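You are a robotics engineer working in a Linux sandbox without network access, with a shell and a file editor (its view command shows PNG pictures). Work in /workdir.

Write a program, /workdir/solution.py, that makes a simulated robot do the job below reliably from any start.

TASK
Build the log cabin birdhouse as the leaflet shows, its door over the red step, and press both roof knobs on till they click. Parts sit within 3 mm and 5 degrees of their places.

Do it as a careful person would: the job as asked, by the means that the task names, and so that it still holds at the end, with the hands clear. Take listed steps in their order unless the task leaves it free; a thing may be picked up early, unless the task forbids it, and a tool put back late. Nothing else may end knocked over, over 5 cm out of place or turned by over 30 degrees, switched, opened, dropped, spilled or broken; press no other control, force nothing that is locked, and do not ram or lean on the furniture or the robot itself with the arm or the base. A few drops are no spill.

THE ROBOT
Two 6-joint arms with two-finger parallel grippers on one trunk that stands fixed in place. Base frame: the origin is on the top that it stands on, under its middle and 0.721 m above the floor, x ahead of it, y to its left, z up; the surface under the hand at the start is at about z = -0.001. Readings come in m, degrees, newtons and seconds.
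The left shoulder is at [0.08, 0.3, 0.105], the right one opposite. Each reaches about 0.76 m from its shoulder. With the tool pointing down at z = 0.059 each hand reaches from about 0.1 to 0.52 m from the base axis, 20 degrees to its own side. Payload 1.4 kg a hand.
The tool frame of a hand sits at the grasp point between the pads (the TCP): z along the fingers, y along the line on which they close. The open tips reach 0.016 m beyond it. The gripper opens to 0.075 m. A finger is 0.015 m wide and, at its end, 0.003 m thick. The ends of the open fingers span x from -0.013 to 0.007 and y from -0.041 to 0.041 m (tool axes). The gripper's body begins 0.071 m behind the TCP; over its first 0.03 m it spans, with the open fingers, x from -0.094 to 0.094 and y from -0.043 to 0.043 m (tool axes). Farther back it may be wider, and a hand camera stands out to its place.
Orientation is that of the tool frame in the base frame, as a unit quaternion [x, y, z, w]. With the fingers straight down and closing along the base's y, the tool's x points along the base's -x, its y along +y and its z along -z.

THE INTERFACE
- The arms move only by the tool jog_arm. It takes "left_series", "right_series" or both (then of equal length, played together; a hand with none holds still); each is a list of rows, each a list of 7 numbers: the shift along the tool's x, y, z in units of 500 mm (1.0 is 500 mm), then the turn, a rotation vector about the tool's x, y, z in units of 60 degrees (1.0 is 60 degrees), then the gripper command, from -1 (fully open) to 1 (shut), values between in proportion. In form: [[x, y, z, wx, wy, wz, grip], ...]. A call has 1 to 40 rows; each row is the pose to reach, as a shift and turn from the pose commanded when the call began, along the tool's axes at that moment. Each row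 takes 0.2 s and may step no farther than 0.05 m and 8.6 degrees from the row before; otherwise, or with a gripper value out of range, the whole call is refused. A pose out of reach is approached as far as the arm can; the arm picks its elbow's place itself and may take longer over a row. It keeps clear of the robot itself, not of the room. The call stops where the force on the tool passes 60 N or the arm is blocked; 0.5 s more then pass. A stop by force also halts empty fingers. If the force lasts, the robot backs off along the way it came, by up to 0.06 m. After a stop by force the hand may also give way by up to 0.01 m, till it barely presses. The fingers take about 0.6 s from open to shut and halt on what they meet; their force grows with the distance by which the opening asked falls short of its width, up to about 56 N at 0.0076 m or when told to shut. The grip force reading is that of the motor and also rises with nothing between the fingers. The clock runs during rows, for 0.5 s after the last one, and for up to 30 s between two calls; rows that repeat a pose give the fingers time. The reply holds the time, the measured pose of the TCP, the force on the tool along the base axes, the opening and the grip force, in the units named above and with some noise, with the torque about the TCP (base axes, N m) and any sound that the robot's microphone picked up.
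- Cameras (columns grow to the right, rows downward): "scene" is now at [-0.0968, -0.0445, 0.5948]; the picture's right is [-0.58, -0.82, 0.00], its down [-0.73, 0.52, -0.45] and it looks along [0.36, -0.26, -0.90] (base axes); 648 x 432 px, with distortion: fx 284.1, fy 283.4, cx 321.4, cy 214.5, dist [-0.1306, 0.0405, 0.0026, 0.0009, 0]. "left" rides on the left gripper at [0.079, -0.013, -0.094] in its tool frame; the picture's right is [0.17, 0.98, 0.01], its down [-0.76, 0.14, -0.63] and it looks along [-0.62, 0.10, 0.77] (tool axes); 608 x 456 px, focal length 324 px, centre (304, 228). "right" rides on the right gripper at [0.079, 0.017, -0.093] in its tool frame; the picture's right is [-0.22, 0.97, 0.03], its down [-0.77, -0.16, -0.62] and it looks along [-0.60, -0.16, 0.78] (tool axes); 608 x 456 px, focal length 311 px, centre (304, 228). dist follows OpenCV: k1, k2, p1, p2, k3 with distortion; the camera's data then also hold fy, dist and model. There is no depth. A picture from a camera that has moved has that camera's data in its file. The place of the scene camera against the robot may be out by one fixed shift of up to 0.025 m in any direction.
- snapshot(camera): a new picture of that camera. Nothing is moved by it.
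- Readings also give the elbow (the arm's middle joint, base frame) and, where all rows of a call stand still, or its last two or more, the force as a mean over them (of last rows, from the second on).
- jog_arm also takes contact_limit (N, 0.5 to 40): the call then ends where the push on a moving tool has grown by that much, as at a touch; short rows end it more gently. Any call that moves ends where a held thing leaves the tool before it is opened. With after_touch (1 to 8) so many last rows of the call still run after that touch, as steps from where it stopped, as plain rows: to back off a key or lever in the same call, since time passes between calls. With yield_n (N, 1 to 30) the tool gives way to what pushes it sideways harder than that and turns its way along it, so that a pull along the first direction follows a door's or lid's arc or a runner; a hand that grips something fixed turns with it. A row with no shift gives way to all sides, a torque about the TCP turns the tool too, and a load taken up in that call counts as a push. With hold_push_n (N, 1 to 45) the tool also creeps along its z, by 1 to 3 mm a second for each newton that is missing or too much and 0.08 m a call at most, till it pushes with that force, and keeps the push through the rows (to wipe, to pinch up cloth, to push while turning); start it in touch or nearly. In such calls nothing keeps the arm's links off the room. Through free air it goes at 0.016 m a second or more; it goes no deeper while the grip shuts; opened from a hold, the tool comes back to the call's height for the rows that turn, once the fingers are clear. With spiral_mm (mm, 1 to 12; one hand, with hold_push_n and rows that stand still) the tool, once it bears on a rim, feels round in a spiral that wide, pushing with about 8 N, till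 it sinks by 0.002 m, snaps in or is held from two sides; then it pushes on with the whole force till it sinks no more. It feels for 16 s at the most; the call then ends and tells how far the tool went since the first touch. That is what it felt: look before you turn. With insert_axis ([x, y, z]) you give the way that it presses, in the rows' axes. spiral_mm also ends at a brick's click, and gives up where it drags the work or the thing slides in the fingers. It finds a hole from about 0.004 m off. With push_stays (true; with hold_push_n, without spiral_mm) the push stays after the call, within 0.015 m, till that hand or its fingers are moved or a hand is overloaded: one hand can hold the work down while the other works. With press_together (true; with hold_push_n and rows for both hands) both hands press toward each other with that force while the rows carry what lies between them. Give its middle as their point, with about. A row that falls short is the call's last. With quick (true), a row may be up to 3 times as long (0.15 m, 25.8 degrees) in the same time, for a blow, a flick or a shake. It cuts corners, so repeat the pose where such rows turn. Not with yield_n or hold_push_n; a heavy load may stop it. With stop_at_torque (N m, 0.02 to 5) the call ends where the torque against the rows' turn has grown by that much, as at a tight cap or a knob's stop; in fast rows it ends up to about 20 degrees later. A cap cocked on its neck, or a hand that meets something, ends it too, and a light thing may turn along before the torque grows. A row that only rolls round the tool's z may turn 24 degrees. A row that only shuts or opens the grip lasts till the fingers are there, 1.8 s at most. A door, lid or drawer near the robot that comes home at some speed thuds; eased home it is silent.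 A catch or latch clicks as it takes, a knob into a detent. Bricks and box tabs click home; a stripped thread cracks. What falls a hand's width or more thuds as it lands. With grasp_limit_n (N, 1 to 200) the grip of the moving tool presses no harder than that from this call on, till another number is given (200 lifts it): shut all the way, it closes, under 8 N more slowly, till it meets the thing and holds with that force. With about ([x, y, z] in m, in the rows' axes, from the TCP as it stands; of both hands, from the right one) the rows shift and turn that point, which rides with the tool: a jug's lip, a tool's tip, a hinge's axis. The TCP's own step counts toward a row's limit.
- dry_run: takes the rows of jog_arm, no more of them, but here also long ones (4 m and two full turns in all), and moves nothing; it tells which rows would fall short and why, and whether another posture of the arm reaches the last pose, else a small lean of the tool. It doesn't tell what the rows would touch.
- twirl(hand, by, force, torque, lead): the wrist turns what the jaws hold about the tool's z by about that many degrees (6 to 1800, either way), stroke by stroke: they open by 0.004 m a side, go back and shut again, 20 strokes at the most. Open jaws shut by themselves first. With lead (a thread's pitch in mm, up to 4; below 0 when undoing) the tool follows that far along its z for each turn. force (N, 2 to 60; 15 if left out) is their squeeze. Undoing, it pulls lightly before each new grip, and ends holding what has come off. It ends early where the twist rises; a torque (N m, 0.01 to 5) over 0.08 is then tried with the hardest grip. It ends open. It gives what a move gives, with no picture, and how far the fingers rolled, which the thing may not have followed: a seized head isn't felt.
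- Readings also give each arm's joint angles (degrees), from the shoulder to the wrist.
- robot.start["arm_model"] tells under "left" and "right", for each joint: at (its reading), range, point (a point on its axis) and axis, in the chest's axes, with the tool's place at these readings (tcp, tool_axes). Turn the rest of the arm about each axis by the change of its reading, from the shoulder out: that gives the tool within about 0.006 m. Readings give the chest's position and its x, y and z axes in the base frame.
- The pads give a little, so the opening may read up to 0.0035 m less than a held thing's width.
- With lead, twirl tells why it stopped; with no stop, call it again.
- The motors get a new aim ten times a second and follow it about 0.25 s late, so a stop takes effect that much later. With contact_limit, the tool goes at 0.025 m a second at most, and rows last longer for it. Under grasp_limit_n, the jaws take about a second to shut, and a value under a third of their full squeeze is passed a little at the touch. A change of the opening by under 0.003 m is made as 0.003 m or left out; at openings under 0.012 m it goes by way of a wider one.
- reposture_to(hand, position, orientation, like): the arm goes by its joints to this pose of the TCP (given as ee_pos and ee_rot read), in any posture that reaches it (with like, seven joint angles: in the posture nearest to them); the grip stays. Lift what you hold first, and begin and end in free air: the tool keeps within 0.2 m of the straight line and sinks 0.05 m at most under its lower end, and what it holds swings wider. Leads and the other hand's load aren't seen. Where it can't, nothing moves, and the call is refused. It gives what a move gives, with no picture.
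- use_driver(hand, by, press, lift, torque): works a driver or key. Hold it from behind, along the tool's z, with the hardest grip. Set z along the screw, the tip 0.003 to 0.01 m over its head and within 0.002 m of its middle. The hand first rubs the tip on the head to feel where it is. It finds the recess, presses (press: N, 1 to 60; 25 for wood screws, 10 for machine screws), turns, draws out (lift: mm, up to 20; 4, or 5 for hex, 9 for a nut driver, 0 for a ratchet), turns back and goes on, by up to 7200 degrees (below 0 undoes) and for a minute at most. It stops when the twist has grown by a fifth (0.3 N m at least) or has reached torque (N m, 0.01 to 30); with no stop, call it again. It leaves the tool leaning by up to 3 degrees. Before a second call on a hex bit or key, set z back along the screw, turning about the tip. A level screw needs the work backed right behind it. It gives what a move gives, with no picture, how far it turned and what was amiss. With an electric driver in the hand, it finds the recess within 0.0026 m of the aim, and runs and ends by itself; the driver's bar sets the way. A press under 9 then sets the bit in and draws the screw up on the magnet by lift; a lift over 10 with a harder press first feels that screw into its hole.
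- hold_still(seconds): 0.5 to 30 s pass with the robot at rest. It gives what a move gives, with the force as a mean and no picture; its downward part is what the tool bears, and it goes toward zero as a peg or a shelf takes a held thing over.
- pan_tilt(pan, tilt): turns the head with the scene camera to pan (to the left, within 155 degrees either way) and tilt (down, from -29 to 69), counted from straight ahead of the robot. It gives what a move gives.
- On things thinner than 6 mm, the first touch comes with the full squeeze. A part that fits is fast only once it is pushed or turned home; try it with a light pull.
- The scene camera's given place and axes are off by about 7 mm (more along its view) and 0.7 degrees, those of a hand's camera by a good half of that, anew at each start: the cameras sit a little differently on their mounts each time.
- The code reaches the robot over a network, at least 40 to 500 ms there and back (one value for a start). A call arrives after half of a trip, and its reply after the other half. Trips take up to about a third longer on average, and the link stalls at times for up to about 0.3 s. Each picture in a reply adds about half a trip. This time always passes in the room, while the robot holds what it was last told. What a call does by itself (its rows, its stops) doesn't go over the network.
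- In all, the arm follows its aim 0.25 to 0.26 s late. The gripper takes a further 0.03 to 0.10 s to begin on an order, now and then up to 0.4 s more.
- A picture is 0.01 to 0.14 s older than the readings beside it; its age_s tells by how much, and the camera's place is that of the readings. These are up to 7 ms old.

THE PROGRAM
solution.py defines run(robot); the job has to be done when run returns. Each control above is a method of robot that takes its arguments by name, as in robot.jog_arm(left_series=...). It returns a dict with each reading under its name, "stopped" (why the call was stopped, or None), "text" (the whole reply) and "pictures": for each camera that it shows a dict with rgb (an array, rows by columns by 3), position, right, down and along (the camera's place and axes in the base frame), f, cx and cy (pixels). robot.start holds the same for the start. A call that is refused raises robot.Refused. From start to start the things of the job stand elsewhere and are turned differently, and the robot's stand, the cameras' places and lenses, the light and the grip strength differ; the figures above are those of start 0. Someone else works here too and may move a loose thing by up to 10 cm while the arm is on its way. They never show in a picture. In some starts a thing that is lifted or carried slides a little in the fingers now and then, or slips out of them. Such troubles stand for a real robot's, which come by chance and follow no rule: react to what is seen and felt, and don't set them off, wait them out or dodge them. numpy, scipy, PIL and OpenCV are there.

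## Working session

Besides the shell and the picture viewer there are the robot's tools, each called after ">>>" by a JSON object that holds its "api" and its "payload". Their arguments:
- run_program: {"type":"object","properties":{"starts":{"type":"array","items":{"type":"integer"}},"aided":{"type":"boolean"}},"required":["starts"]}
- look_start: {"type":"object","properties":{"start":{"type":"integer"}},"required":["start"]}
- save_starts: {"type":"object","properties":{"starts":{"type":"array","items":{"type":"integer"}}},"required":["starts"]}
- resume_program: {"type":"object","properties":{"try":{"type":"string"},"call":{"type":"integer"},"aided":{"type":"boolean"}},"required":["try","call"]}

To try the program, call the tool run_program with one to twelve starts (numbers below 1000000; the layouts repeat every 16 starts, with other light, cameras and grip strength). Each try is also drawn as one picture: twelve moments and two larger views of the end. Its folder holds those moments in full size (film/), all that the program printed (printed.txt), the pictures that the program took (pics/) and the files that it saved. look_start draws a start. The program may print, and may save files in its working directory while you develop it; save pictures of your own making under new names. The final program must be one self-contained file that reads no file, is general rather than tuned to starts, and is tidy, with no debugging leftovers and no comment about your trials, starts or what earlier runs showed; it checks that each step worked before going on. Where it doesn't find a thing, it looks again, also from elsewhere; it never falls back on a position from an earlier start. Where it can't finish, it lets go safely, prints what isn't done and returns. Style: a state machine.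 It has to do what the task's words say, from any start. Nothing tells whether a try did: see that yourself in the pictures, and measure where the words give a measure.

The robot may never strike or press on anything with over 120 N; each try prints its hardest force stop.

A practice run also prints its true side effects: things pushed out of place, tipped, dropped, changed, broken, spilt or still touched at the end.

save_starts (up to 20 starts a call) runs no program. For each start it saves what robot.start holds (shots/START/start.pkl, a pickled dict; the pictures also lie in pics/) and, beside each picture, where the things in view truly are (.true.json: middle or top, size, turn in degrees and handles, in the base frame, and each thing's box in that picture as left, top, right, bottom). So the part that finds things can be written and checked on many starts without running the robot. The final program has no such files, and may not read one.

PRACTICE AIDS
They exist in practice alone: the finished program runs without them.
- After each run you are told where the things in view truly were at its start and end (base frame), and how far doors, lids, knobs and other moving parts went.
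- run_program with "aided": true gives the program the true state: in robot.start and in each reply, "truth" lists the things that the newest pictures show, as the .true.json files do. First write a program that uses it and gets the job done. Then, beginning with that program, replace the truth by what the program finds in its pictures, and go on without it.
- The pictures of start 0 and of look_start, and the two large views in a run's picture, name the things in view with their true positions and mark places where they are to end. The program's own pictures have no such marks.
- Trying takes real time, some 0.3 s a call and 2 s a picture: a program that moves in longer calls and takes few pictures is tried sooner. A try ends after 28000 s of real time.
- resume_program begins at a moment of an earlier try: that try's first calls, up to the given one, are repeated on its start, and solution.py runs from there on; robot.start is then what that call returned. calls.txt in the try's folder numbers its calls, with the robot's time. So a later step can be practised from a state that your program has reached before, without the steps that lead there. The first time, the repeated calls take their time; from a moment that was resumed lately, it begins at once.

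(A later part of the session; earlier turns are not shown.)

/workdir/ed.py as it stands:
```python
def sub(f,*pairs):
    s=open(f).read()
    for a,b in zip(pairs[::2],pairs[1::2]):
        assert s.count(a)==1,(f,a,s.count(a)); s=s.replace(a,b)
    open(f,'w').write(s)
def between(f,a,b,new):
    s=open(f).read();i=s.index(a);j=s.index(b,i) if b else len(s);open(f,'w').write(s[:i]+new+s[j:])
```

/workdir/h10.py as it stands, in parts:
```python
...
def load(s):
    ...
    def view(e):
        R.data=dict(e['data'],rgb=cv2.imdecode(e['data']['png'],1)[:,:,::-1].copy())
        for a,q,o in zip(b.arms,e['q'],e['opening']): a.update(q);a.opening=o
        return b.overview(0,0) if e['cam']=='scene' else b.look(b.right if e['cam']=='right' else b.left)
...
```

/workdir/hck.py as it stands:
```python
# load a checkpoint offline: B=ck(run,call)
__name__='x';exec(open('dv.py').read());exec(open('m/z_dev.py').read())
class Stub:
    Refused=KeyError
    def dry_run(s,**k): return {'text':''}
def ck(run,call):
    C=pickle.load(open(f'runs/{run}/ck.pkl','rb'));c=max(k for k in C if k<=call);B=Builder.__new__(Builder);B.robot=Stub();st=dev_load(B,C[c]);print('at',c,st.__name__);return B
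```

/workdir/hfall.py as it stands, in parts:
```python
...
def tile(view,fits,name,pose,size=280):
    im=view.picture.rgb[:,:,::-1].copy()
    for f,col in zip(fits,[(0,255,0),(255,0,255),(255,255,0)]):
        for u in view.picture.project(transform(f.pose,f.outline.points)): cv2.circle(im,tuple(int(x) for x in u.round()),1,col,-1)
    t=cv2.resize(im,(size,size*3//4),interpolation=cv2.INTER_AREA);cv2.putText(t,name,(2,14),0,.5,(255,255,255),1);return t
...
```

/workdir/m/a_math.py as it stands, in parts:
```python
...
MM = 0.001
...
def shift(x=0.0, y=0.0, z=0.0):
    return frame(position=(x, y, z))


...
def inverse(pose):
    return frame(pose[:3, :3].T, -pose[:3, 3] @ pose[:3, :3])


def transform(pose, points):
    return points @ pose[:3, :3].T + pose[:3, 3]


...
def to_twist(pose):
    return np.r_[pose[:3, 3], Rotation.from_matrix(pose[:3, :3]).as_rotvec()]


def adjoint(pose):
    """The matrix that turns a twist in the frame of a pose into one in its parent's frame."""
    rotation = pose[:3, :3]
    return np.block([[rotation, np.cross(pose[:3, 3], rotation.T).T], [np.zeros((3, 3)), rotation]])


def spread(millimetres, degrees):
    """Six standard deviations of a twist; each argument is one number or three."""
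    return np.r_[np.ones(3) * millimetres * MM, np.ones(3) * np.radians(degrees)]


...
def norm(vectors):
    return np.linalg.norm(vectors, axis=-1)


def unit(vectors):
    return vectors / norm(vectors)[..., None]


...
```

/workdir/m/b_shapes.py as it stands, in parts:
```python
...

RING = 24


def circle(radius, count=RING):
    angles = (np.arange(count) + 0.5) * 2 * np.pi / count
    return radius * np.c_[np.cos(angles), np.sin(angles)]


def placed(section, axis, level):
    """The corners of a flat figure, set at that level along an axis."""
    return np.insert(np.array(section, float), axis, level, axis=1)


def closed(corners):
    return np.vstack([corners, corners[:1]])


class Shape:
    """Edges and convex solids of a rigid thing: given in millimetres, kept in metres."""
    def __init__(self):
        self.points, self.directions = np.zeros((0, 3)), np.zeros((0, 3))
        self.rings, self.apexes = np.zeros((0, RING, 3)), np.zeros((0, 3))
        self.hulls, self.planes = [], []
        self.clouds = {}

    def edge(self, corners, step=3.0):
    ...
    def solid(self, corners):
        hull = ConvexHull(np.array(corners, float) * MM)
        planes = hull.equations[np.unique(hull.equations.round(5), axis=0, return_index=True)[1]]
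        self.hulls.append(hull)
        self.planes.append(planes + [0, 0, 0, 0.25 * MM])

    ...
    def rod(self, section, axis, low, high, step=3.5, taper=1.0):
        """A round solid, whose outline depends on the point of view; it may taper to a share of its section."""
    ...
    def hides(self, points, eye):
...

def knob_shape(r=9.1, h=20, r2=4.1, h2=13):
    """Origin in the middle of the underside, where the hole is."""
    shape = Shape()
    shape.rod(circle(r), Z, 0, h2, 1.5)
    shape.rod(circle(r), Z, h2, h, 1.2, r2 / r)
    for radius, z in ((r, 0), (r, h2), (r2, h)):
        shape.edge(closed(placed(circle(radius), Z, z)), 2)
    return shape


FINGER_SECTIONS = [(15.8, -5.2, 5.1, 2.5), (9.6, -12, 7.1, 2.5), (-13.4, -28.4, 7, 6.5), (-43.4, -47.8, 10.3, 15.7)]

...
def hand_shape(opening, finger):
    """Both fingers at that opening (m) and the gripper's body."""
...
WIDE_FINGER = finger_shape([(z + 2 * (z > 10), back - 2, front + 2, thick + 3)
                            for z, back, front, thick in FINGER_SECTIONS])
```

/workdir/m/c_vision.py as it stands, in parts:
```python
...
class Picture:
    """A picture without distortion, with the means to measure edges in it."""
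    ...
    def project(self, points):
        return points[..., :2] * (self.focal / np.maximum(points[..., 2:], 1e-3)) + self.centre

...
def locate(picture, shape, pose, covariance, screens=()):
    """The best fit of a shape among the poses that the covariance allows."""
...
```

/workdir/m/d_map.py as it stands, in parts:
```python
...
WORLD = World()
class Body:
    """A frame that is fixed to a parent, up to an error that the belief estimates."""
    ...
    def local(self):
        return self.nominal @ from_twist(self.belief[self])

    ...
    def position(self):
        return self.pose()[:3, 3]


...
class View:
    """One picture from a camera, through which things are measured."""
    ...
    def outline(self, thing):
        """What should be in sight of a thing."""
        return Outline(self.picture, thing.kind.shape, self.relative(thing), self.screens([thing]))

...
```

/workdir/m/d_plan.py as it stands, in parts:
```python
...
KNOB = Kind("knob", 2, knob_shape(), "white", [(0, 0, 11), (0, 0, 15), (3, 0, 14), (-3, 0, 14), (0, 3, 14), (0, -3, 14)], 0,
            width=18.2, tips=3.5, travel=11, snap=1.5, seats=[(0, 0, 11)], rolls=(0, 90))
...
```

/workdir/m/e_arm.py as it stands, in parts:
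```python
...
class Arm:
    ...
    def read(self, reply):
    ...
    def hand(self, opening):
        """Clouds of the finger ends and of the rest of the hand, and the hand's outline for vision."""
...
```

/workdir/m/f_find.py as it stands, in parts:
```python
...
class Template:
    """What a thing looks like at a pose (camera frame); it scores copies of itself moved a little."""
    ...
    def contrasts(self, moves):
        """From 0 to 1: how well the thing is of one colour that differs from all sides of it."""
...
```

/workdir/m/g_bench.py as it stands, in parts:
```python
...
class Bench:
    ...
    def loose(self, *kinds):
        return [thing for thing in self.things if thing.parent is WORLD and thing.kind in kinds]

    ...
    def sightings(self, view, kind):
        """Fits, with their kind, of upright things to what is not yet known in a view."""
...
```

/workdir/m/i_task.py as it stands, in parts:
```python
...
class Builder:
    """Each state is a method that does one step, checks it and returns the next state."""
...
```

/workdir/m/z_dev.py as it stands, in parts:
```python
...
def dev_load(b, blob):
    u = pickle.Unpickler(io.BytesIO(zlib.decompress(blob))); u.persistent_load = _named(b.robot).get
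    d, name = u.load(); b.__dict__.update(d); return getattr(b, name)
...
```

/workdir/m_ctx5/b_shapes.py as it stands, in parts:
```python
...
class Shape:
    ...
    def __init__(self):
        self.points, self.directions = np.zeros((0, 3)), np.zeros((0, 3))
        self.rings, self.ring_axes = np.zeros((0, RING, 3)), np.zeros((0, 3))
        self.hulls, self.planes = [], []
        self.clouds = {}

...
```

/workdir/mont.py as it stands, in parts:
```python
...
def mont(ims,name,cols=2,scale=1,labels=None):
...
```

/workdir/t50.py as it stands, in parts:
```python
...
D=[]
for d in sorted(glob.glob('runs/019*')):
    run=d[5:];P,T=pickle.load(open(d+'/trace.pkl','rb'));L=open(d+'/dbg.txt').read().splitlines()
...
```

View /workdir/v/t.png

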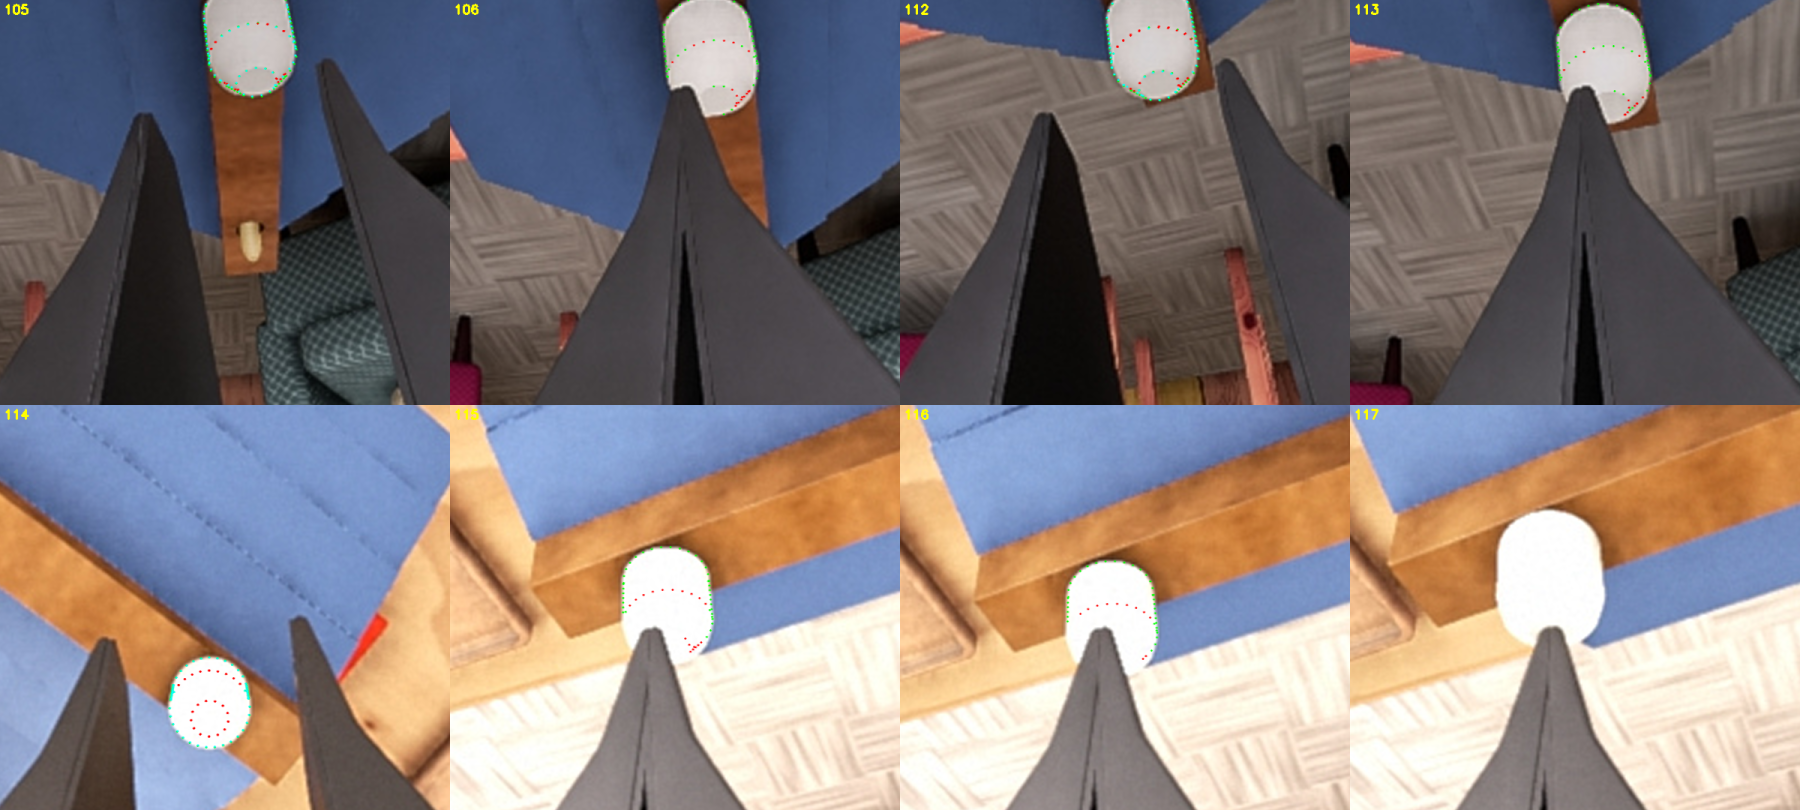

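```bash
cd /workdir; cp -r m m_ctx7a; sed -n '/def rod/,/def hides/p' m_ctx5/b_shapes.py
```

```text
    def rod(self, section, axis, low, high, step=3.5):
        """A round solid, whose outline depends on the point of view."""
        self.solid(np.vstack([placed(section, axis, low), placed(section, axis, high)]))
        count = max(1, round((high - low) / step))
        levels = low + (np.arange(count) + 0.5) * (high - low) / count
        self.rings = np.vstack([self.rings, [placed(section, axis, level) * MM for level in levels]])
        self.ring_axes = np.vstack([self.ring_axes, np.tile(np.eye(3)[axis], (count, 1))])

    def include(self, other, pose):
        self.points = np.vstack([self.points, transform(pose, other.points)])
        self.directions = np.vstack([self.directions, other.directions @ pose[:3, :3].T])
        self.rings = np.vstack([self.rings, transform(pose, other.rings)])
        self.ring_axes = np.vstack([self.ring_axes, other.ring_axes @ pose[:3, :3].T])
        for hull in other.hulls:
            self.solid(transform(pose, hull.points) / MM)

    def edges(self, eye):
        """Points and directions of the edges and outlines as seen from the eye."""
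        rays, axes = self.rings - eye, self.ring_axes[:, None]
        rays -= axes * (rays * axes).sum(2, keepdims=True)
        middle = rays.mean(1, keepdims=True)
        angles = np.arctan2((rays * np.cross(axes, middle)).sum(2), (rays * middle).sum(2))
        rows = np.arange(len(rays))
        outlines = [self.rings[rows, angles.argmin(1)], self.rings[rows, angles.argmax(1)]]
        return np.vstack([self.points, *outlines]), np.vstack([self.directions, self.ring_axes, self.ring_axes])

    def hides(self, points, eye):
```

```bash
cd /workdir; python - <<'E'
from ed import *
between('m/b_shapes.py','    def rod(','    def hides(','''    def rod(self, section, axis, low, high, step=3.5):
        """A round solid, whose outline depends on the point of view."""
        self.solid(np.vstack([placed(section, axis, low), placed(section, axis, high)]))
        count = max(1, round((high - low) / step))
        levels = low + (np.arange(count) + 0.5) * (high - low) / count
        self.rings = np.vstack([self.rings, [placed(section, axis, level) * MM for level in levels]])
        self.ring_axes = np.vstack([self.ring_axes, np.tile(np.eye(3)[axis], (count, 1))])

    def dome(self, radius, low, high, count=180):
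        """The upper half of a ball on the z axis, cut off flat."""
        heights, angles = np.linspace(0, high - low, count) / radius, np.arange(count) * GOLDEN_ANGLE
        normals = np.c_[np.sqrt(1 - heights ** 2)[:, None] * np.c_[np.cos(angles), np.sin(angles)], heights]
        self.skin = np.vstack([self.skin, (radius * normals + [0, 0, low]) * MM])
        self.normals = np.vstack([self.normals, normals])
        self.solid(np.vstack([placed(circle(np.sqrt(radius ** 2 - (z - low) ** 2), 16), Z, z)
                              for z in np.linspace(low, high, 4)]))

    def include(self, other, pose):
        for name in ("points", "rings", "skin"):
            setattr(self, name, np.vstack([getattr(self, name), transform(pose, getattr(other, name))]))
        for name in ("directions", "ring_axes", "normals"):
            setattr(self, name, np.vstack([getattr(self, name), getattr(other, name) @ pose[:3, :3].T]))
        for hull in other.hulls:
            self.solid(transform(pose, hull.points) / MM)

    def edges(self, eye):
        """Points and directions of the edges and outlines as seen from the eye."""
        rays, axes = self.rings - eye, self.ring_axes[:, None]
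        rays -= axes * (rays * axes).sum(2, keepdims=True)
        middle = rays.mean(1, keepdims=True)
        angles = np.arctan2((rays * np.cross(axes, middle)).sum(2), (rays * middle).sum(2))
        rows = np.flatnonzero(np.ptp(angles, axis=1) < 2.5)
        outlines = [self.rings[rows, pick(angles[rows], axis=1)] for pick in (np.argmin, np.argmax)]
        tangents = np.cross(self.normals, unit(self.skin - eye))
        grazed = norm(tangents) > 0.995
        return (np.vstack([self.points, *outlines, self.skin[grazed]]),
                np.vstack([self.directions, self.ring_axes[rows], self.ring_axes[rows], tangents[grazed]]))

''')
sub('m/b_shapes.py',"""        self.rings, self.apexes = np.zeros((0, RING, 3)), np.zeros((0, 3))
""","""        self.rings, self.ring_axes = np.zeros((0, RING, 3)), np.zeros((0, 3))
        self.skin, self.normals = np.zeros((0, 3)), np.zeros((0, 3))
""","RING = 24\n","RING = 24\nGOLDEN_ANGLE = np.pi * (3 - np.sqrt(5))\n")
between('m/b_shapes.py','def knob_shape','FINGER_SECTIONS =','''def knob_shape(radius=9.1, waist=12, top=20):
    """Origin in the middle of the underside, where the hole is."""
    shape = Shape()
    shape.rod(circle(radius), Z, 0, waist, 1.5)
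    shape.dome(radius, waist, top)
    shape.edge(closed(placed(circle(radius), Z, 0)), 1.6)
    shape.edge(closed(placed(circle(np.sqrt(radius ** 2 - (top - waist) ** 2)), Z, top)), 2)
    return shape


''')
E
cat dv.py; cat > t53.py <<'E'
from hck import *
D=pickle.load(open('v/knobheld.pkl','rb'));PP=[(Picture(d[2][0]),d[3],d[4],[(hand_shape(d[5]-0.003,WIDE_FINGER),d[4])]) for d in D]
for par in [(9.1,12,20),(9,12,20),(9.2,12,20),(9.1,11.7,20),(9.1,12.2,20),(9.1,12.3,20.3),(9.1,11.7,19.7)]:
    sh=knob_shape(*par);R=[]
    for pic,pose,tool,scr in PP:
        A=adjoint(inverse(pose)@tool@shift(z=0.009))*spread([2,.4,2],[1.5,9,.5]);cov=1.5*A@A.T+View.SLACK
        f=locate(pic,sh,pose,cov,scr);t=to_twist(inverse(pose)@f.pose)*U
        R.append([t[0],t[2],t[4],f.score,np.sqrt(np.average(f.errors**2,weights=f.weights))])
    R=np.array(R);print(par,np.median(R[:,:3],0),R[:,3:].mean(0).round(3).tolist(),R[:,2].round().astype(int))
E
python t53.py
```

```text
# dev helpers
import pickle,glob,time,json,os,sys
from mont import *
for f in sorted(glob.glob('/workdir/m/[a-y]_*.py')): exec(compile(open(f).read(),f,'exec'))
np.set_printoptions(precision=2,suppress=True,linewidth=170)
U=np.r_[[1000]*3,[57.2958]*3]
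def draw(pic,items,scale=2,screens=(),gamma=1):
    im=cv2.resize(np.ascontiguousarray(pic.rgb[:,:,::-1]),None,fx=scale,fy=scale,interpolation=cv2.INTER_CUBIC)
    if gamma!=1: im=(255*(im/255.)**gamma).astype(np.uint8)
    for k,(sh,T) in enumerate(items):
        o=Outline(pic,sh,T,[it for j,it in enumerate(items) if j!=k]+list(screens))
        for p in (o.pixels+.5)*scale-.5: cv2.circle(im,(int(p[0]*16),int(p[1]*16)),12,[(0,255,0),(255,255,0),(255,0,255)][k%3],-1,cv2.LINE_AA,4)
    return im
def crop(im,pic,sh,T,scale=2,m=15):
    p=(pic.project(transform(T,sh.points))*scale);lo=np.maximum(p.min(0)-m,0).astype(int);hi=(p.max(0)+m).astype(int)
    return im[lo[1]:hi[1],lo[0]:hi[0]]
def rpose(r,h='right'): return frame(Rotation.from_quat(r[h+'_ee_rot']).as_matrix(),r[h+'_ee_pos'])
def shape_fit(mk,G,free,views,iters=4,reach=4,damp=0.3,gain=1.3):
    """views: dicts pic,T,cov,screens"""
    for it in range(iters):
        sh=mk(**G);shs=[]
        for p in free:
            for e in(0.004,-0.004):
                s=mk(**{**G,p:G[p]+e})
                if len(s.points)==len(sh.points) and len(s.rings)==len(sh.rings): break
            shs.append((s,e))
        A=np.eye(len(free))*damp;b=np.zeros(len(free));sc=[]
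        for v in views:
            f=Fit(v['pic'],sh,v['T'],v.get('T0',v['T']),v['cov'],v.get('screens',()),reach);v['T']=f.pose;v['fit']=f
            if not f.count: continue
            o=f.outline;e=inverse(f.pose)[:3,3];P=sh.edges(e)[0][o.index];J=o.jacobian(f.pose)
            K=np.array([((s.edges(e)[0][o.index]-P)*J[:,:3]).sum(1)/h for s,h in shs]).T;K[np.abs(K)>20]=0;W=f.weights
            Hi=np.linalg.inv((J.T*W)@J+2.56*np.linalg.inv(v['cov']));K=K-J@Hi@((J.T*W)@K)
            A+=(K.T*W)@K;b+=(K.T*W)@f.errors;sc.append(f.score)
        d=np.clip(np.linalg.solve(A,b)*gain,-1,1)
        for p,x in zip(free,d):G[p]=round(float(G[p]+x),2)
    print(round(np.mean(sc),3),{k:G[k] for k in free},'sd',np.sqrt(np.diag(np.linalg.inv(A))))
    return G
def defaults(f):
    import inspect
    return {k:p.default for k,p in inspect.signature(f).parameters.items() if p.default is not inspect._empty}
def cov(mm,deg): return np.diag(spread(np.array(mm),np.array(deg))**2)
def dbg(*a,**k): pass
def trace_fit(*a): pass
def name_of(b): return ''
(9.1, 12, 20) [-1.5 -1.4 -2.7] [0.817, 0.411] [ 1 -2  6 -3 -3 -3 -3  1 -3 -4 -2 -3  2 -3 -9 -3 -2 -1 -3 -4]
(9, 12, 20) [-1.  -1.  -1.7] [0.824, 0.349] [ 2 -2 -1 -2 -1 -3 -2  0 -2 -2 -1 -2  1 -2 -7 -2 -1 -1 -2 -3]
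(9.2, 12, 20) [-1.8 -1.7 -3.7] [0.8, 0.48] [  0  -3   6  -4  -4  -5  -4   2  -4  -4  -4  -4   3  -5 -10  -4   9  -2  -4  -5]
(9.1, 11.7, 20) [-0.9 -0.6  0.7] [0.813, 0.404] [ 4  1  1  0  1  0  1 -1  1  1  1  0 -1  0 -5  1  1  1  1 -1]
(9.1, 12.2, 20) [-1.6 -1.8 -4.9] [0.794, 0.496] [ -1  -4   6  -6   6  -6  -5   2  -5  -5  -5  -5   3  -6 -11  -5   9  -3  -5  -6]
(9.1, 12.3, 20.3) [-1.9 -2.  -2. ] [0.814, 0.446] [ 2 -2  6 -3 -2 -3 -2  1 -2 -3 -2 -2  2 -3 -8 -2 -1 -1 -2 -3]
(9.1, 11.7, 19.7) [-0.8 -0.8 -3.4] [0.817, 0.389] [ 0 -3  5 -4 -3 -4 -4  0 -4 -4 -3 -3  1 -4 -9 -3 -2 -2 -3 -4]
```

```bash
cd /workdir; sed -i 's/^for par in .*/for par in [(9,11.85,20),(9,11.9,19.95),(8.95,12,20),(8.9,12,19.95),(9,12,20.1),(8.95,11.9,19.9)]:/' t53.py; python t53.py; ls t*.py | tr '\n' ' '; cat t41.py; cat hfall.py | head -30
```

```text
(9, 11.85, 20) [-0.7 -0.7 -0.1] [0.816, 0.374] [ 4  0  0 -1  0  0 -1 -2  0  0  1 -1  0 -1  2  0  0  1  0 -1]
(9, 11.9, 19.95) [-0.8 -0.6 -1.2] [0.824, 0.343] [ 2 -1 -1 -2 -1 -2 -2 -1 -1 -1 -1 -2  1 -1 -7 -1 -1  0 -1 -2]
(8.95, 12, 20) [-0.8 -0.7 -1.3] [0.821, 0.346] [ 2 -1 -1 -2 -1 -2 -2 -1 -1 -1  0 -2  1 -1 -7 -1 -1  0 -1 -2]
(8.9, 12, 19.95) [-0.5 -0.4 -1.3] [0.822, 0.346] [ 2 -1 -1 -2 -1 -2 -2 -1 -1 -1 -1 -2  0 -1 -7 -1 -1  0 -1 -2]
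(9, 12, 20.1) [-1.  -0.7 -0.3] [0.82, 0.352] [ 3 -1  0 -1  0 -1  0  0  0  0  0 -1  1  0 -6  0  0  1  0 -1]
(8.95, 11.9, 19.9) [-0.6 -0.5 -1.4] [0.821, 0.338] [ 2 -2 -1 -2 -1 -2 -2 -1 -1 -1 -1 -2  1 -2 -8 -2 -1  0 -1 -2]
t1.py t2.py t20.py t21.py t22.py t23.py t24.py t25.py t26.py t27.py t28.py t3.py t4.py t40.py t41.py t42.py t5.py t50.py t51.py t52.py t53.py t6.py t7.py t8.py t9.py tap.py tdrop.py tg.py tk.py ts.py tsl.py tt.py tv.py tw.py exec(open('hfall.py').read())
UNSEEN_HEIGHT=0
tiles=[]
for name,B,mk,kind,pose,th,c0 in cases():
    if name not in ('3/6/55','3/6/56','4/2/27','4/6/39','4/6/40','7/2/55','7/2/56','9/2/44','9/2/45','11/6/58'): continue
    view=mk();B.bench.upset=True
    fits=sorted(B.bench.fallen_sightings(view,kind),key=lambda p:-p[0].score-p[0].match);rel=B.bench.relief()
    fits=[f for f,k in fits if rel.gap(transform(view.camera.pose()@f.pose,k.shape.cloud(.005)),0)<.016 and Template(view.picture, kind, f.pose).contrasts(np.zeros((1, 3)))[0]>.5]
    if not fits: continue
    f=fits[0];u=view.picture.project(transform(f.pose,np.array([0,0,.01]))).astype(int)
    im=cv2.resize(view.picture.rgb[u[1]-28:u[1]+28,u[0]-28:u[0]+28,::-1],None,fx=5,fy=5,interpolation=cv2.INTER_CUBIC)
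    for p in (view.picture.project(transform(f.pose,f.outline.points))-u+28.5)*5: cv2.circle(im,tuple(int(x) for x in p),2,(0,200,0),-1)
    cv2.putText(im,name+' %.2f %.2f %d'%(f.score,f.match,lean(view.camera.pose()@f.pose)),(2,14),0,.5,(255,255,0),1);tiles.append(im)
sheet(tiles,'v/t.png')
exec(open('hck.py').read())
import sys,glob
def cases(pat='018_*'):
    for d in sorted(glob.glob('runs/'+pat)):
        D=pickle.load(open(d+'/drops.pkl','rb'));T=pickle.load(open(d+'/truth.pkl','rb'));P,_=pickle.load(open(d+'/trace.pkl','rb'))
        fl=[x for c,p,t in T for x in (t['things'] if isinstance(t,dict) else t) if 'floor' in x['name']][0]
        TF=shift(fl['centre'][0],fl['centre'][1],fl['foot_top_z'][0])@turn(Z,fl['yaw'])@shift(y=.016)
        for n,(k,pose,cks) in enumerate(D):
            kind=[x for x in PARTS if x.name==k][0]
            for no,blob in cks:
                B=Builder.__new__(Builder);B.robot=Stub();dev_load(B,blob);b=B.bench;arm=b.right
                if arm.opening>.004: continue
                data=dict(P[no],rgb=cv2.imdecode(P[no]['png'],1)[:,:,::-1].copy())
                mk=lambda data=data,b=b,arm=arm: b.mask_robot(View(data,arm.camera,b.things,arm.hand(arm.opening)[2]),arm)
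                M=b.house.pose()@inverse(TF)
                th=[(transform(M,np.array(x['centre'])),x['tilt'],x['yaw']) for c,p,t in T if p in [c[0] for c in cks] for x in (t['things'] if isinstance(t,dict) else t) if k in x['name'] and ('knob' in x['name'])==(k=='knob')]
                c0=np.array([0,0,.048 if kind is GABLE else kind.height/2-kind.rest])
                th=[t for t in th if all(norm(transform(x.pose(),c0)-t[0])>.012 for x in b.things if x.kind is kind)]
                yield f'{d[14:]}/{n}/{no}',B,mk,kind,pose,th,c0
def tile(view,fits,name,pose,size=280):
    im=view.picture.rgb[:,:,::-1].copy()
    for f,col in zip(fits,[(0,255,0),(255,0,255),(255,255,0)]):
        for u in view.picture.project(transform(f.pose,f.outline.points)): cv2.circle(im,tuple(int(x) for x in u.round()),1,col,-1)
    t=cv2.resize(im,(size,size*3//4),interpolation=cv2.INTER_AREA);cv2.putText(t,name,(2,14),0,.5,(255,255,255),1);return t
def sheet(v,f,n=5):
    v=v+[v[0]*0]*(-len(v)%n);cv2.imwrite(f,np.vstack([np.hstack(v[i:i+n]) for i in range(0,len(v),n)]))
```

```bash
cd /workdir; sed -i 's/def knob_shape(radius=9.1, waist=12, top=20)/def knob_shape(radius=8.95, waist=11.9, top=20)/' m/b_shapes.py; cat > t54.py <<'E'
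import sys
src=open('hck.py').read()
if 'old' in sys.argv: src=src.replace("open('dv.py').read()","open('dv.py').read().replace('/m/','/m_ctx7a/')")
exec(src)
tr={0:[],1:[]};fa={0:[],1:[]}
for d in sorted(glob.glob('runs/019*')):
    C=pickle.load(open(d+'/ck.pkl','rb'));B=Builder.__new__(Builder);B.robot=Stub();dev_load(B,C[min(C)]);b=B.bench
    P,_=pickle.load(open(d+'/trace.pkl','rb'));ks=b.loose(KNOB);kp=[k.position() for k in ks]
    for k in ks:b.things.remove(k)
    for n in range(22):
        data=dict(P[n],rgb=cv2.imdecode(P[n]['png'],1)[:,:,::-1].copy());hand=data['rgb'].shape[0]==456
        if n<2: continue
        tool=Body(b.belief,WORLD,P[n]['cam']@inverse(b.right.camera.local()),spread(0,0));cam=Body(b.belief,tool,b.right.camera.local(),spread(0,0))
        v=View(data,cam,b.things,b.right.hand(.002)[2] if hand else None)
        S_=[(f.merit,(cam.pose()@f.pose)[:3,3]) for f,_ in b.sightings(v,KNOB)]
        for k,p in zip(ks,kp):
            if v.outline(k).share>.8 and norm((p-cam.position())[:2])<(.38 if hand else .9): tr[hand].append(max([m for m,q in S_ if norm(q-p)<.03],default=0))
        fa[hand]+=[m for m,q in S_ if min(norm(q-p) for p in kp)>.045]
for h in (0,1): print('hand' if h else 'scene',(np.sort(tr[h])*100).astype(int),'\n false',(np.sort(fa[h])*100).astype(int))
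E
export OMP_NUM_THREADS=1 OPENBLAS_NUM_THREADS=1; python t54.py old > v/o.txt & python t54.py; wait; cat v/o.txt
```

```text
scene [ 0  0  0  0  0  0  0 46 51 52 56 57 59 60 60 60 61 61 62 62 62 62 62 63 63 64 64 64 65 65 65 65 65 65 66 66 67 67 68 68 69] 
 false [35 35 36 37 37 37 38 38 39 42 42 45 45 45 46 47 49 49 51 55 61 61]
hand [ 0  0  0 40 41 41 42 44 48 49 51 52 52 53 53 55 56 56 57 57 59 59 59 59 60 60 61 61 61 61 61 61 62 62 62 62 63 63 63 63 63 64 65 65 65 65 66 66 67 70 74] 
 false [35 35 39 47 50 54 54 56 57 57 57]
scene [ 0  0  0  0  0  0 36 36 40 41 42 43 43 43 43 44 44 45 45 45 46 46 47 47 48 49 49 50 50 50 51 51 51 54 54 56 56 58 59 61 63] 
 false [35 36 36 37 37 39 41 41 42 42 44 46 47 47 47 48 48 48 49 51 54 55 58]
hand [ 0  0  0  0  0  0  0  0 38 38 39 39 40 40 40 41 42 42 43 43 43 44 45 45 46 46 46 47 48 49 49 50 52 53 53 53 54 55 56 56 57 57 57 58 59 59 59 59 61 61 61] 
 false [35 35 36 36 37 37 38 39 39 39 40 40 42 43 43 44]
```

```bash
cd /workdir; python - <<'E'
s=open('t54.py').read()
s=s.replace("S_=[(f.merit,(cam.pose()@f.pose)[:3,3]) for f,_ in b.sightings(v,KNOB)]","""F=[f for f,_ in b.sightings(v,KNOB)];S_=[(f.merit,(cam.pose()@f.pose)[:3,3]) for f in F]
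        for f,(m,q) in zip(F,S_):
            if m>.44 and min(norm(q-p) for p in kp)>.045:
                u=v.picture.project(transform(f.pose,np.array([0,0,.01]))).astype(int);im=cv2.resize(cv2.getRectSubPix(v.picture.rgb[:,:,::-1].copy(),(81,81),tuple(map(float,u))),None,fx=3,fy=3,interpolation=cv2.INTER_CUBIC)
                for p in (v.picture.project(transform(f.pose,f.outline.points))-u+40.5)*3: cv2.circle(im,tuple(int(x) for x in p),0,(0,200,0),-1)
                cv2.putText(im,d[-2:]+'/%d %.2f %.2f %.2f'%(n,m,f.score,Template(v.picture,KNOB,f.pose).contrasts(np.zeros((1,3)))[0]),(2,14),0,.5,(255,255,0),1);tiles.append(im)""").replace("tr={","tiles=[];tr={")
open('t55.py','w').write(s+"mont(tiles,'v/t.png',6,1,['']*len(tiles))\n")
E
python t55.py >/dev/null
```

```text
(no output)
```

View /workdir/v/t.png

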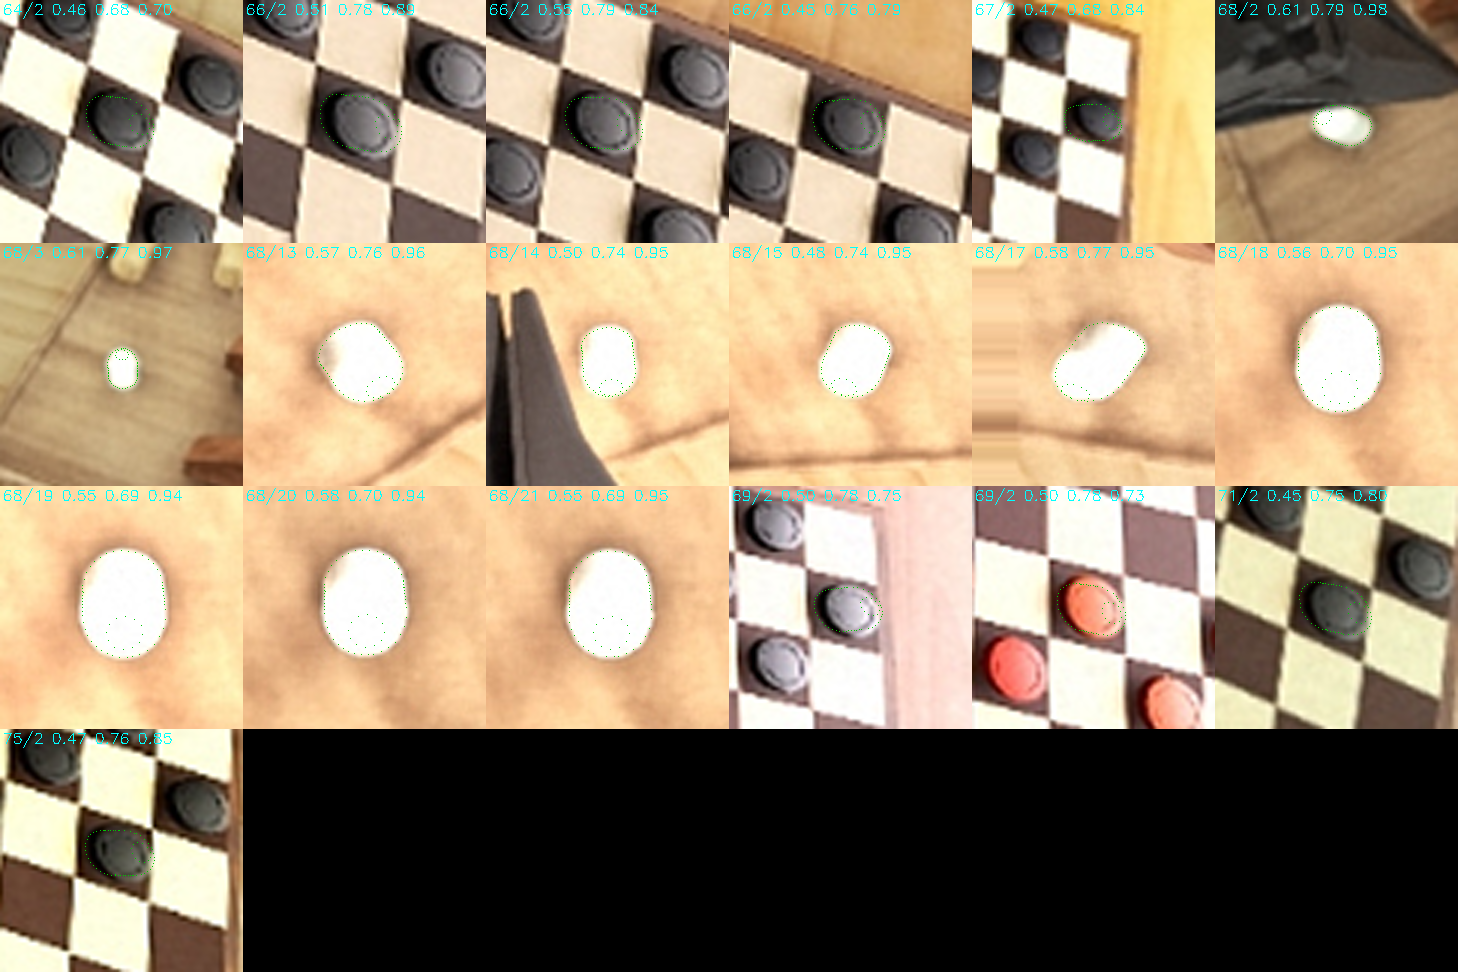

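```bash
cd /workdir; grep "FOUND knob" runs/019_start68/dbg.txt; for r in 64 74 72; do echo "-- $r"; awk '/== choose knob 1/{c++} c>=1' runs/019_start$r/dbg.txt | grep -e plan -e '!!' -e SHORT -e late -e SAID -e "at pick" -e width -e FOUND -e forget -e DEVDROP| head -24 | cut -c1-230; done
```

```text
   FOUND knob@98,-154 0.57 z 2.5 lean 0
   FOUND knob@591,-370 0.38 z 19.3 lean 99
-- 64
   plan right knob@261,95 1.43 240 [ 4.1  0.  20.1] 14 Plan tool 14 att 0 False
   at pick [ 0.3 -0.2 -1.3 -0.1 -0.2  0. ]
   width 0.0165
   SAID heard: snap ['heard']
   plan right knob@18,82 4.29 300 [ 1.4  0.  19.6] 4 Plan tool 3 att 0 [ 213.5 -692.4    6.7]
!! SETBACK there is no room to take the knob that way
   plan right knob@19,83 4.7 180 [ 1.4  0.  19.6] 4 Plan tool 4 att 0 [ 213.5 -692.4    6.7]
   SAID right hand out of reach, approached as far as the arm can: row 4 (row 4: the arm would meet the robot's body; short by 0.004 m and 0.0 degrees) []
   late [-0.   0.4  1.2 -1.9  0.2 -0. ] [87.3 26.5 93.6 60.3 86.  87.7]
   SAID right hand out of reach, approached as far as the arm can: row 1 (row 1: the arm would meet the robot's body; short by 0.006 m and 0.0 degrees) []
   late [ 0.   0.4  1.2 -1.9  0.2  0. ] [87.3 26.5 93.6 60.3 86.  87.7]
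   SAID right hand out of reach, approached as far as the arm can: row 1 (row 1: the arm would meet the robot's body; short by 0.007 m and 1.0 degrees) []
   late [ 0.   0.4  1.2 -1.9  0.2  0. ] [87.3 26.5 93.6 60.3 86.  87.7]
   SAID right hand out of reach, approached as far as the arm can: row 1 (row 1: the arm would meet the robot's body; short by 0.004 m and 0.0 degrees) []
   late [ 0.   0.4  1.2 -1.9  0.2  0. ] [87.3 26.5 93.6 60.3 86.  87.7]
   SHORT [ 0.4  1.9  3.3 -4.1  1.1  0.2]
!! SETBACK the arm fell short
   plan left knob@18,83 5.1 165 [-0.2  0.  20.1] 14 Plan tool 14 att 0 [261.2  95.1   6.8]
   SAID left hand would fall short: row 6, 7 (row 6: the arm would meet the robot's body; short by 0.007 m and 0.0 degrees; no clear posture reaches the last pose from here; it does with the tool turned by [-14.0, 4.0, 4.0] degree
!! SETBACK there is no room to take the knob that way
   plan left knob@17,81 5.88 315 [-0.2  0.  20.1] 14 Plan tool 14 att 0 [261.2  95.1   6.8]
   SAID left hand would fall short: row 11, 12, 13 (row 11: joint 6 at its end (1 is at the shoulder); short by 0.011 m and 110.0 degrees; another posture of the arm reaches the last pose) []
   SAID left hand would fall short: row 2, 3, 4, 5, 6, 7 (row 2: the arm would meet the robot's body; short by 0.005 m and 0.0 degrees; another posture of the arm reaches the last pose) []
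!! SETBACK there is no room to take the knob that way
-- 74
   plan right knob@241,139 1.44 255 [ 4.1  0.  20.1] 14 Plan tool 14 att 0 False
   at pick [-0.5  0.4 -2.  -0.   0.1 -0.1]
   width 0.0168
   SAID heard: snap ['heard']
   plan right knob@73,20 0.72 270 [ 3.1  0.  19.8] 7 Plan tool 7 att 0 False
   SAID right hand would fall short: row 1, 2, 3, 4, 5, 6, 7, 8 (row 1: the arm would meet the robot's body; short by 0.004 m and 1.0 degrees; no clear posture reaches the last pose from here; it does with the tool turned by [-10.
!! SETBACK there is no room to take the knob that way
   plan right knob@73,20 2.73 300 [ 4.1  0.  20.1] 14 Plan tool 14 att 0 False
   SAID right hand would fall short: row 8 (row 8: the arm would meet the robot's body; short by 0.006 m and 0.0 degrees; no clear posture reaches the last pose from here; it does with the tool turned by [-14.0, 4.0, 4.0] degrees 
!! SETBACK there is no room to take the knob that way
   plan right knob@73,20 3.65 15 [ 5.1  0.  20.1] 21 Plan tool 21 att 0 False
   SAID right hand out of reach, approached as far as the arm can: row 3 (row 3: the arm would meet the robot's body; short by 0.004 m and 0.0 degrees) []
   late [-0.   0.8  1.7 -2.7  0.   0.4] [  83.6   16.6  104.1   63.2   68.3 -109.1]
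   SAID right hand out of reach, approached as far as the arm can: row 1 (row 1: the arm would meet the robot's body; short by 0.008 m and 1.0 degrees) []
   late [ 0.   0.8  1.7 -2.7  0.   0.4] [  83.6   16.6  104.1   63.2   68.3 -109.1]
   SHORT [ 0.1  1.7  3.4 -4.4 -0.4  1. ]
!! SETBACK the arm fell short
   plan left knob@74,20 3.37 90 [ 2.   0.  19.3] 0 Plan tool 1 att 0 [241.3 139.4   7.2]
   SAID right hand would fall short: row 11 (row 11: joint 4 at its end (1 is at the shoulder); short by 0.047 m and 321.0 degrees; another posture of the arm reaches the last pose) []
   late [-0.4  0.5  0.6  1.7 -0.1 -0.4] [-52.4  -1.5  80.8  83.   90.8   6.1]
   SAID left hand out of reach, approached as far as the arm can: row 4 (row 4: the arm would meet the robot's body; short by 0.003 m and 0.0 degrees) []
   SAID left hand out of reach, approached as far as the arm can: row 1 (row 1: the arm would meet the robot's body; short by 0.005 m and 0.0 degrees) []
   at pick [-2.2 -1.  -6.3  0.4 -0.3  0.1]
   width 0.0166
-- 72
   plan right knob@187,139 0.73 255 [ 3.1  0.  19.8] 7 Plan tool 7 att 0 False
   at pick [-0.   0.3  0.2 -0.2 -0.2  0. ]
   width 0.0165
   SAID heard: thud ['heard']
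   DEVDROP knob@304,-156 z 184
!! SETBACK DEV drop
   forget knob@304,-156
   FOUND knob@302,-106 0.56 z 0.7 lean 1
   plan right knob@302,-106 1.98 225 [-0.2  0.  20.1] 14 Plan tool 14 att 0 False
   at pick [-0.4 -0.  -6.9  0.  -0.9  0. ]
   width 0.0147
!! SETBACK the fingers missed the knob
   plan right knob@-76,-75 2.18 0 [-0.2  0.  20.1] 14 Plan tool 14 att 0 False
   SAID the right forearm leant on something, up to 8 N []
   late [-0.3 -1.4 -2.2  2.  -0.2 -0.4] [133.7   5.7 118.3  66.2  98.3 -41.4]
   at pick [ 0.1 -0.6 -0.2 -0.2  0.2 -0. ]
   width 0.0163
   SAID heard: snap ['heard']
   plan left knob@300,-106 4.62 210 [-0.2  0.  20.1] 14 Plan tool 14 att 0 [124.3  -8.1   6.7]
!! SETBACK there is no room to take the knob that way
   plan right knob@298,-106 5.08 255 [-0.2  0.  20.1] 14 Plan tool 14 att 0 [124.3  -8.1   6.7]
   at pick [ 0.7 -0.7 -3.   0.2 -0.1 -0. ]
   width 0.0163
   plan right knob@124,-6 1.43 0 [ 4.1  0.  20.1] 14 Plan tool 14 att 0 False
```

```bash
cd /workdir; grep -n -e "gable@2[45]" -e "gable@2[89]" -e plan -e DEVDROP -e FOUND -e forget runs/019_start70/dbg.txt | awk '/fit/{ if ($6+0<0.6) print; next} {print}' | grep -v "fit.*sc=0.[6789]" | cut -c1-150 | tail -42
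```

```text
292:   forget long log@382,-630
315:   FOUND long log@326,-4 0.53 z 26.7 lean 57
317:   plan right long log@326,-4 8.4 180 [25.9  6.2  8.6] 41 Rescue tool 26 att 9 [ 402.9 -469.8   15.1]
322:   forget long log@326,-4
340:   FOUND long log@364,168 0.49 z -2.4 lean 4
342:   plan right long log@364,168 3.96 180 [80.7  0.  10.6] 20 Rescue tool 17 att 0 [ 402.9 -469.8   15.1]
377:   forget long log@402,-469
394:   FOUND long log@363,-467 0.49 z 16.5 lean 13
396:   plan right long log@363,-467 0.51 180 [ 0.  -1.8 11.2] 9 Rescue tool 5 att 0 [ 402.9 -469.8   15.1]
400:   forget long log@363,-467
413:   FOUND long log@385,-476 0.54 z -14.5 lean 13
415:   plan right long log@309,-427 1.5 180 [2.  0.  9.3] 0 Plan tool 0 att 0 False
466:   plan right short log@354,-45 0.19 180 [2.  0.  9.3] 0 Plan tool 1 att 0 False
522:   plan right short log@351,6 0.3 180 [2.  0.  9.3] 0 Plan tool 0 att 0 False
571:   plan right long log@394,-517 0.51 0 [2.  0.  9.3] 0 Plan tool 0 att 0 False
578:   forget long log@385,-477
679:   door mark gable@246,26 0.38
703:   FOUND long log@341,-299 0.45 z 18.3 lean 29
705:   plan right long log@341,-299 2.23 180 [-22.    3.5  10.7] 18 Rescue tool 11 att 0 [354.3 -45.2  15.6]
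710:   forget long log@341,-299
730:   FOUND long log@360,-304 0.68 z 1.2 lean 46
732:   plan right long log@360,-304 4.61 180 [-22.    5.1  10.1] 27 Rescue tool 19 att 9 [354.3 -45.2  15.6]
750:   forget long log@354,-45
751:     fit 72 gable@246,26 n=153 sc=0.53 m=0.18 [-0.4 -0.7 -0.4  0.  -0.1  0.1] sd [1.1 1.1 0.9 0.3 0.3 0.3]
764:   FOUND long log@354,-44 0.72 z 4.1 lean 1
766:   plan right long log@354,-44 1.24 180 [2.  0.  9.3] 0 Plan tool 1 att 0 False
817:   plan right short log@368,62 0.93 180 [11.5  0.   9.6] 4 Plan tool 3 att 0 False
823:   forget short log@351,159
871:   plan right short log@352,121 2.63 180 [13.1  0.  10.1] 14 Plan tool 14 att 0 False
922:   plan right long log@393,-593 0.56 0 [2.  0.  9.3] 0 Plan tool 1 att 0 False
975:   plan right long log@382,-645 1.79 0 [3.1 0.  9.8] 7 Plan tool 7 att 0 False
1027:   plan left short log@330,196 3.27 180 [2.  0.  9.3] 0 Plan tool 1 att 0 [354.3 -45.2  15.6]
1043:   plan right short log@354,-45 0.19 0 [2.  0.  9.3] 0 Plan tool 1 att 0 False
1108:   FOUND short log@387,-469 0.72 z 5.7 lean 1
1110:   plan right short log@387,-469 0.22 180 [2.  0.  9.3] 0 Plan tool 1 att 0 False
1161:   plan right gable@172,9 0.48 180 [14.   0.  55.8] 0 Plan tool 0 att 0 False
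1164:     fit 113 gable@246,26 n=170 sc=0.48 m=0.23 [-0.  -0.4  0.6 -0.   0.1  0. ] sd [0.4 0.2 0.6 0.2 0.2 0.2]
1215:   plan right gable@246,26 0.52 180 [14.   0.  55.8] 0 Plan tool 0 att 0 False
1217:     fit 118 gable@246,26 n=235 sc=0.51 m=0.23 [-0.8  1.5 -0.2  0.1 -0.1  0.7] sd [0.9 0.9 0.7 0.3 0.3 0.3]
1218:     fit 118 gable@246,26 n=170 sc=0.56 m=0.22 [ 7.1  2.8  1.3  0.3 -0.6 -6.2] sd [12.   9.   1.3  1.   1.   5. ]
1219:   forget gable@246,26
1223:   FOUND gable@232,29 0.71 z 15.1 lean 90
```

```bash
cd /workdir; sed -n '280,420p;696,766p' runs/019_start70/dbg.txt | grep -v -e settle -e " fit " -e rivals -e sightings | cut -c1-200
```

```text
   PLACED [0.3 0.1 0.2 0.3 0.3 0.2] vs nominal [ 0.3  0.2  0.2 -0.3  0.   0.1]
   WALL [[0.3, 0.2]]
   TRUTH {'long log 1': [-0.5, 0.1, 0.5]}
== choose long log 2 t=266 call 146
   plan right long log@382,-630 5.95 0 [ 3.9 -4.8  9.5] 33 Rescue tool 28 att 0 [ 402.9 -469.8   15.1]
== approach long log 2 t=266 call 146
   forget long log@382,-630
   hint [ 382.8 -630.3   32.3]
     fallen long log [(83, 70, 68, 382, -645, 15, 2), (64, 36, 32, 369, -634, 20, 91)]
== choose long log 2 t=277 call 154
== search long log 2 t=277 call 154
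   hint [365.8 -63.1  10.9]
     fallen long log [(84, 73, 70, 368, 62, 15, 3), (76, 58, 53, 326, -4, 36, 58), (67, 37, 31, 400, 54, 63, 91), (64, 32, 28, 403, 78, 57, 6)]
   surprise long log@326,-4 [ -0.    0.   -0.  -13.2  -0.    0. ]
   FOUND long log@326,-4 0.53 z 26.7 lean 57
== choose long log 2 t=296 call 157
   plan right long log@326,-4 8.4 180 [25.9  6.2  8.6] 41 Rescue tool 26 att 9 [ 402.9 -469.8   15.1]
== approach long log 2 t=296 call 157
   MOVING [ 0.  -0.5 -1.4]
   forget long log@326,-4
   hint [326.9  -4.2  36.4]
     fallen long log [(78, 44, 42, 329, 194, 17, 7), (78, 41, 38, 329, 194, 18, 6), (76, 53, 49, 364, 170, 5, 3), (74, 46, 36, 324, -50, 40, 13)]
   FOUND long log@364,168 0.49 z -2.4 lean 4
== choose long log 2 t=320 call 166
   plan right long log@364,168 3.96 180 [80.7  0.  10.6] 20 Rescue tool 17 att 0 [ 402.9 -469.8   15.1]
== approach long log 2 t=320 call 166
   MOVING [-0.3 -0.2 -1.1]
== grasp long log 2 t=339 call 171
   late [ 0.1 -0.6  1.6 -1.   0.2  0.2] [ 64.   56.5  38.2  75.5 103.2  56.9]
   at pick [ 0.7  0.9  0.5 -0.  -0.3 -0.5]
   width 0.0192
   late [-0.   1.2 -2.1  0.7  0.1  0.2] [ 63.7  57.3  34.5  78.3 103.4  56.2]
== carry long log 2 t=354 call 183
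== set_down long log 2 t=361 call 186
== find_fallen long log 2 t=371 call 193
   forget long log@402,-469
     fallen long log [(83, 65, 62, 393, -592, 16, 2), (82, 59, 57, 387, -469, 15, 1), (81, 66, 63, 387, -470, 15, 10), (79, 64, 62, 382, -645, 15, 3)]
   surprise long log@362,-467 [-0.  -0.   0.  14.3  0.   0. ]
   FOUND long log@363,-467 0.49 z 16.5 lean 13
== choose long log 2 t=375 call 197
   plan right long log@363,-467 0.51 180 [ 0.  -1.8 11.2] 9 Rescue tool 5 att 0 [ 402.9 -469.8   15.1]
== approach long log 2 t=375 call 197
   forget long log@363,-467
   hint [ 363.  -467.2   26.2]
     fallen long log [(77, 57, 54, 385, -476, -4, 13), (76, 51, 47, 400, -473, 7, 18), (71, 49, 45, 400, -471, 8, 32), (67, 38, 35, 359, -464, 37, 18)]
   surprise long log@385,-476 [ -0.   -0.   -0.  -12.4   0.   -0. ]
   FOUND long log@385,-476 0.54 z -14.5 lean 13
== choose long log 2 t=399 call 205
   plan right long log@309,-427 1.5 180 [2.  0.  9.3] 0 Plan tool 0 att 0 False
== approach long log 2 t=399 call 205
   MOVING [-1.3 -0.1 -0.5]
     fallen long log [(79, 67, 65, 297, -208, 45, 0), (79, 66, 64, 297, -208, 46, 2), (79, 66, 64, 297, -208, 46, 2), (79, 66, 64, 297, -208, 45, 2)]
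   surprise long log@340,-299 [ 0.   0.  -0.  16.2 -0.   0. ]
   FOUND long log@341,-299 0.45 z 18.3 lean 29
== choose long log 4 t=661 call 350
   plan right long log@341,-299 2.23 180 [-22.    3.5  10.7] 18 Rescue tool 11 att 0 [354.3 -45.2  15.6]
== approach long log 4 t=661 call 350
   forget long log@341,-299
   hint [ 341.5 -299.3   28. ]
     fallen long log [(81, 70, 68, 360, -304, 10, 49), (81, 69, 67, 360, -304, 10, 37), (78, 59, 57, 360, -304, 11, 54), (77, 54, 50, 400, -475, 8, 5)]
   FOUND long log@360,-304 0.68 z 1.2 lean 46
== choose long log 4 t=696 call 358
   plan right long log@360,-304 4.61 180 [-22.    5.1  10.1] 27 Rescue tool 19 att 9 [354.3 -45.2  15.6]
== approach long log 4 t=696 call 358
== grasp long log 4 t=725 call 362
   at pick [ 0.4 -0.3 -0.3  0.1  0.4 -0.1]
   width 0.0208
== carry long log 4 t=734 call 370
== set_down long log 4 t=738 call 373
== find_fallen long log 4 t=746 call 378
   forget long log@354,-45
     fallen long log [(84, 75, 72, 354, -44, 14, 3), (84, 71, 68, 355, -43, 11, 2), (82, 69, 65, 353, -45, 18, 7), (82, 62, 58, 351, -47, 22, 9)]
   FOUND long log@354,-44 0.72 z 4.1 lean 1
== choose long log 4 t=750 call 382
   plan right long log@354,-44 1.24 180 [2.  0.  9.3] 0 Plan tool 1 att 0 False
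```

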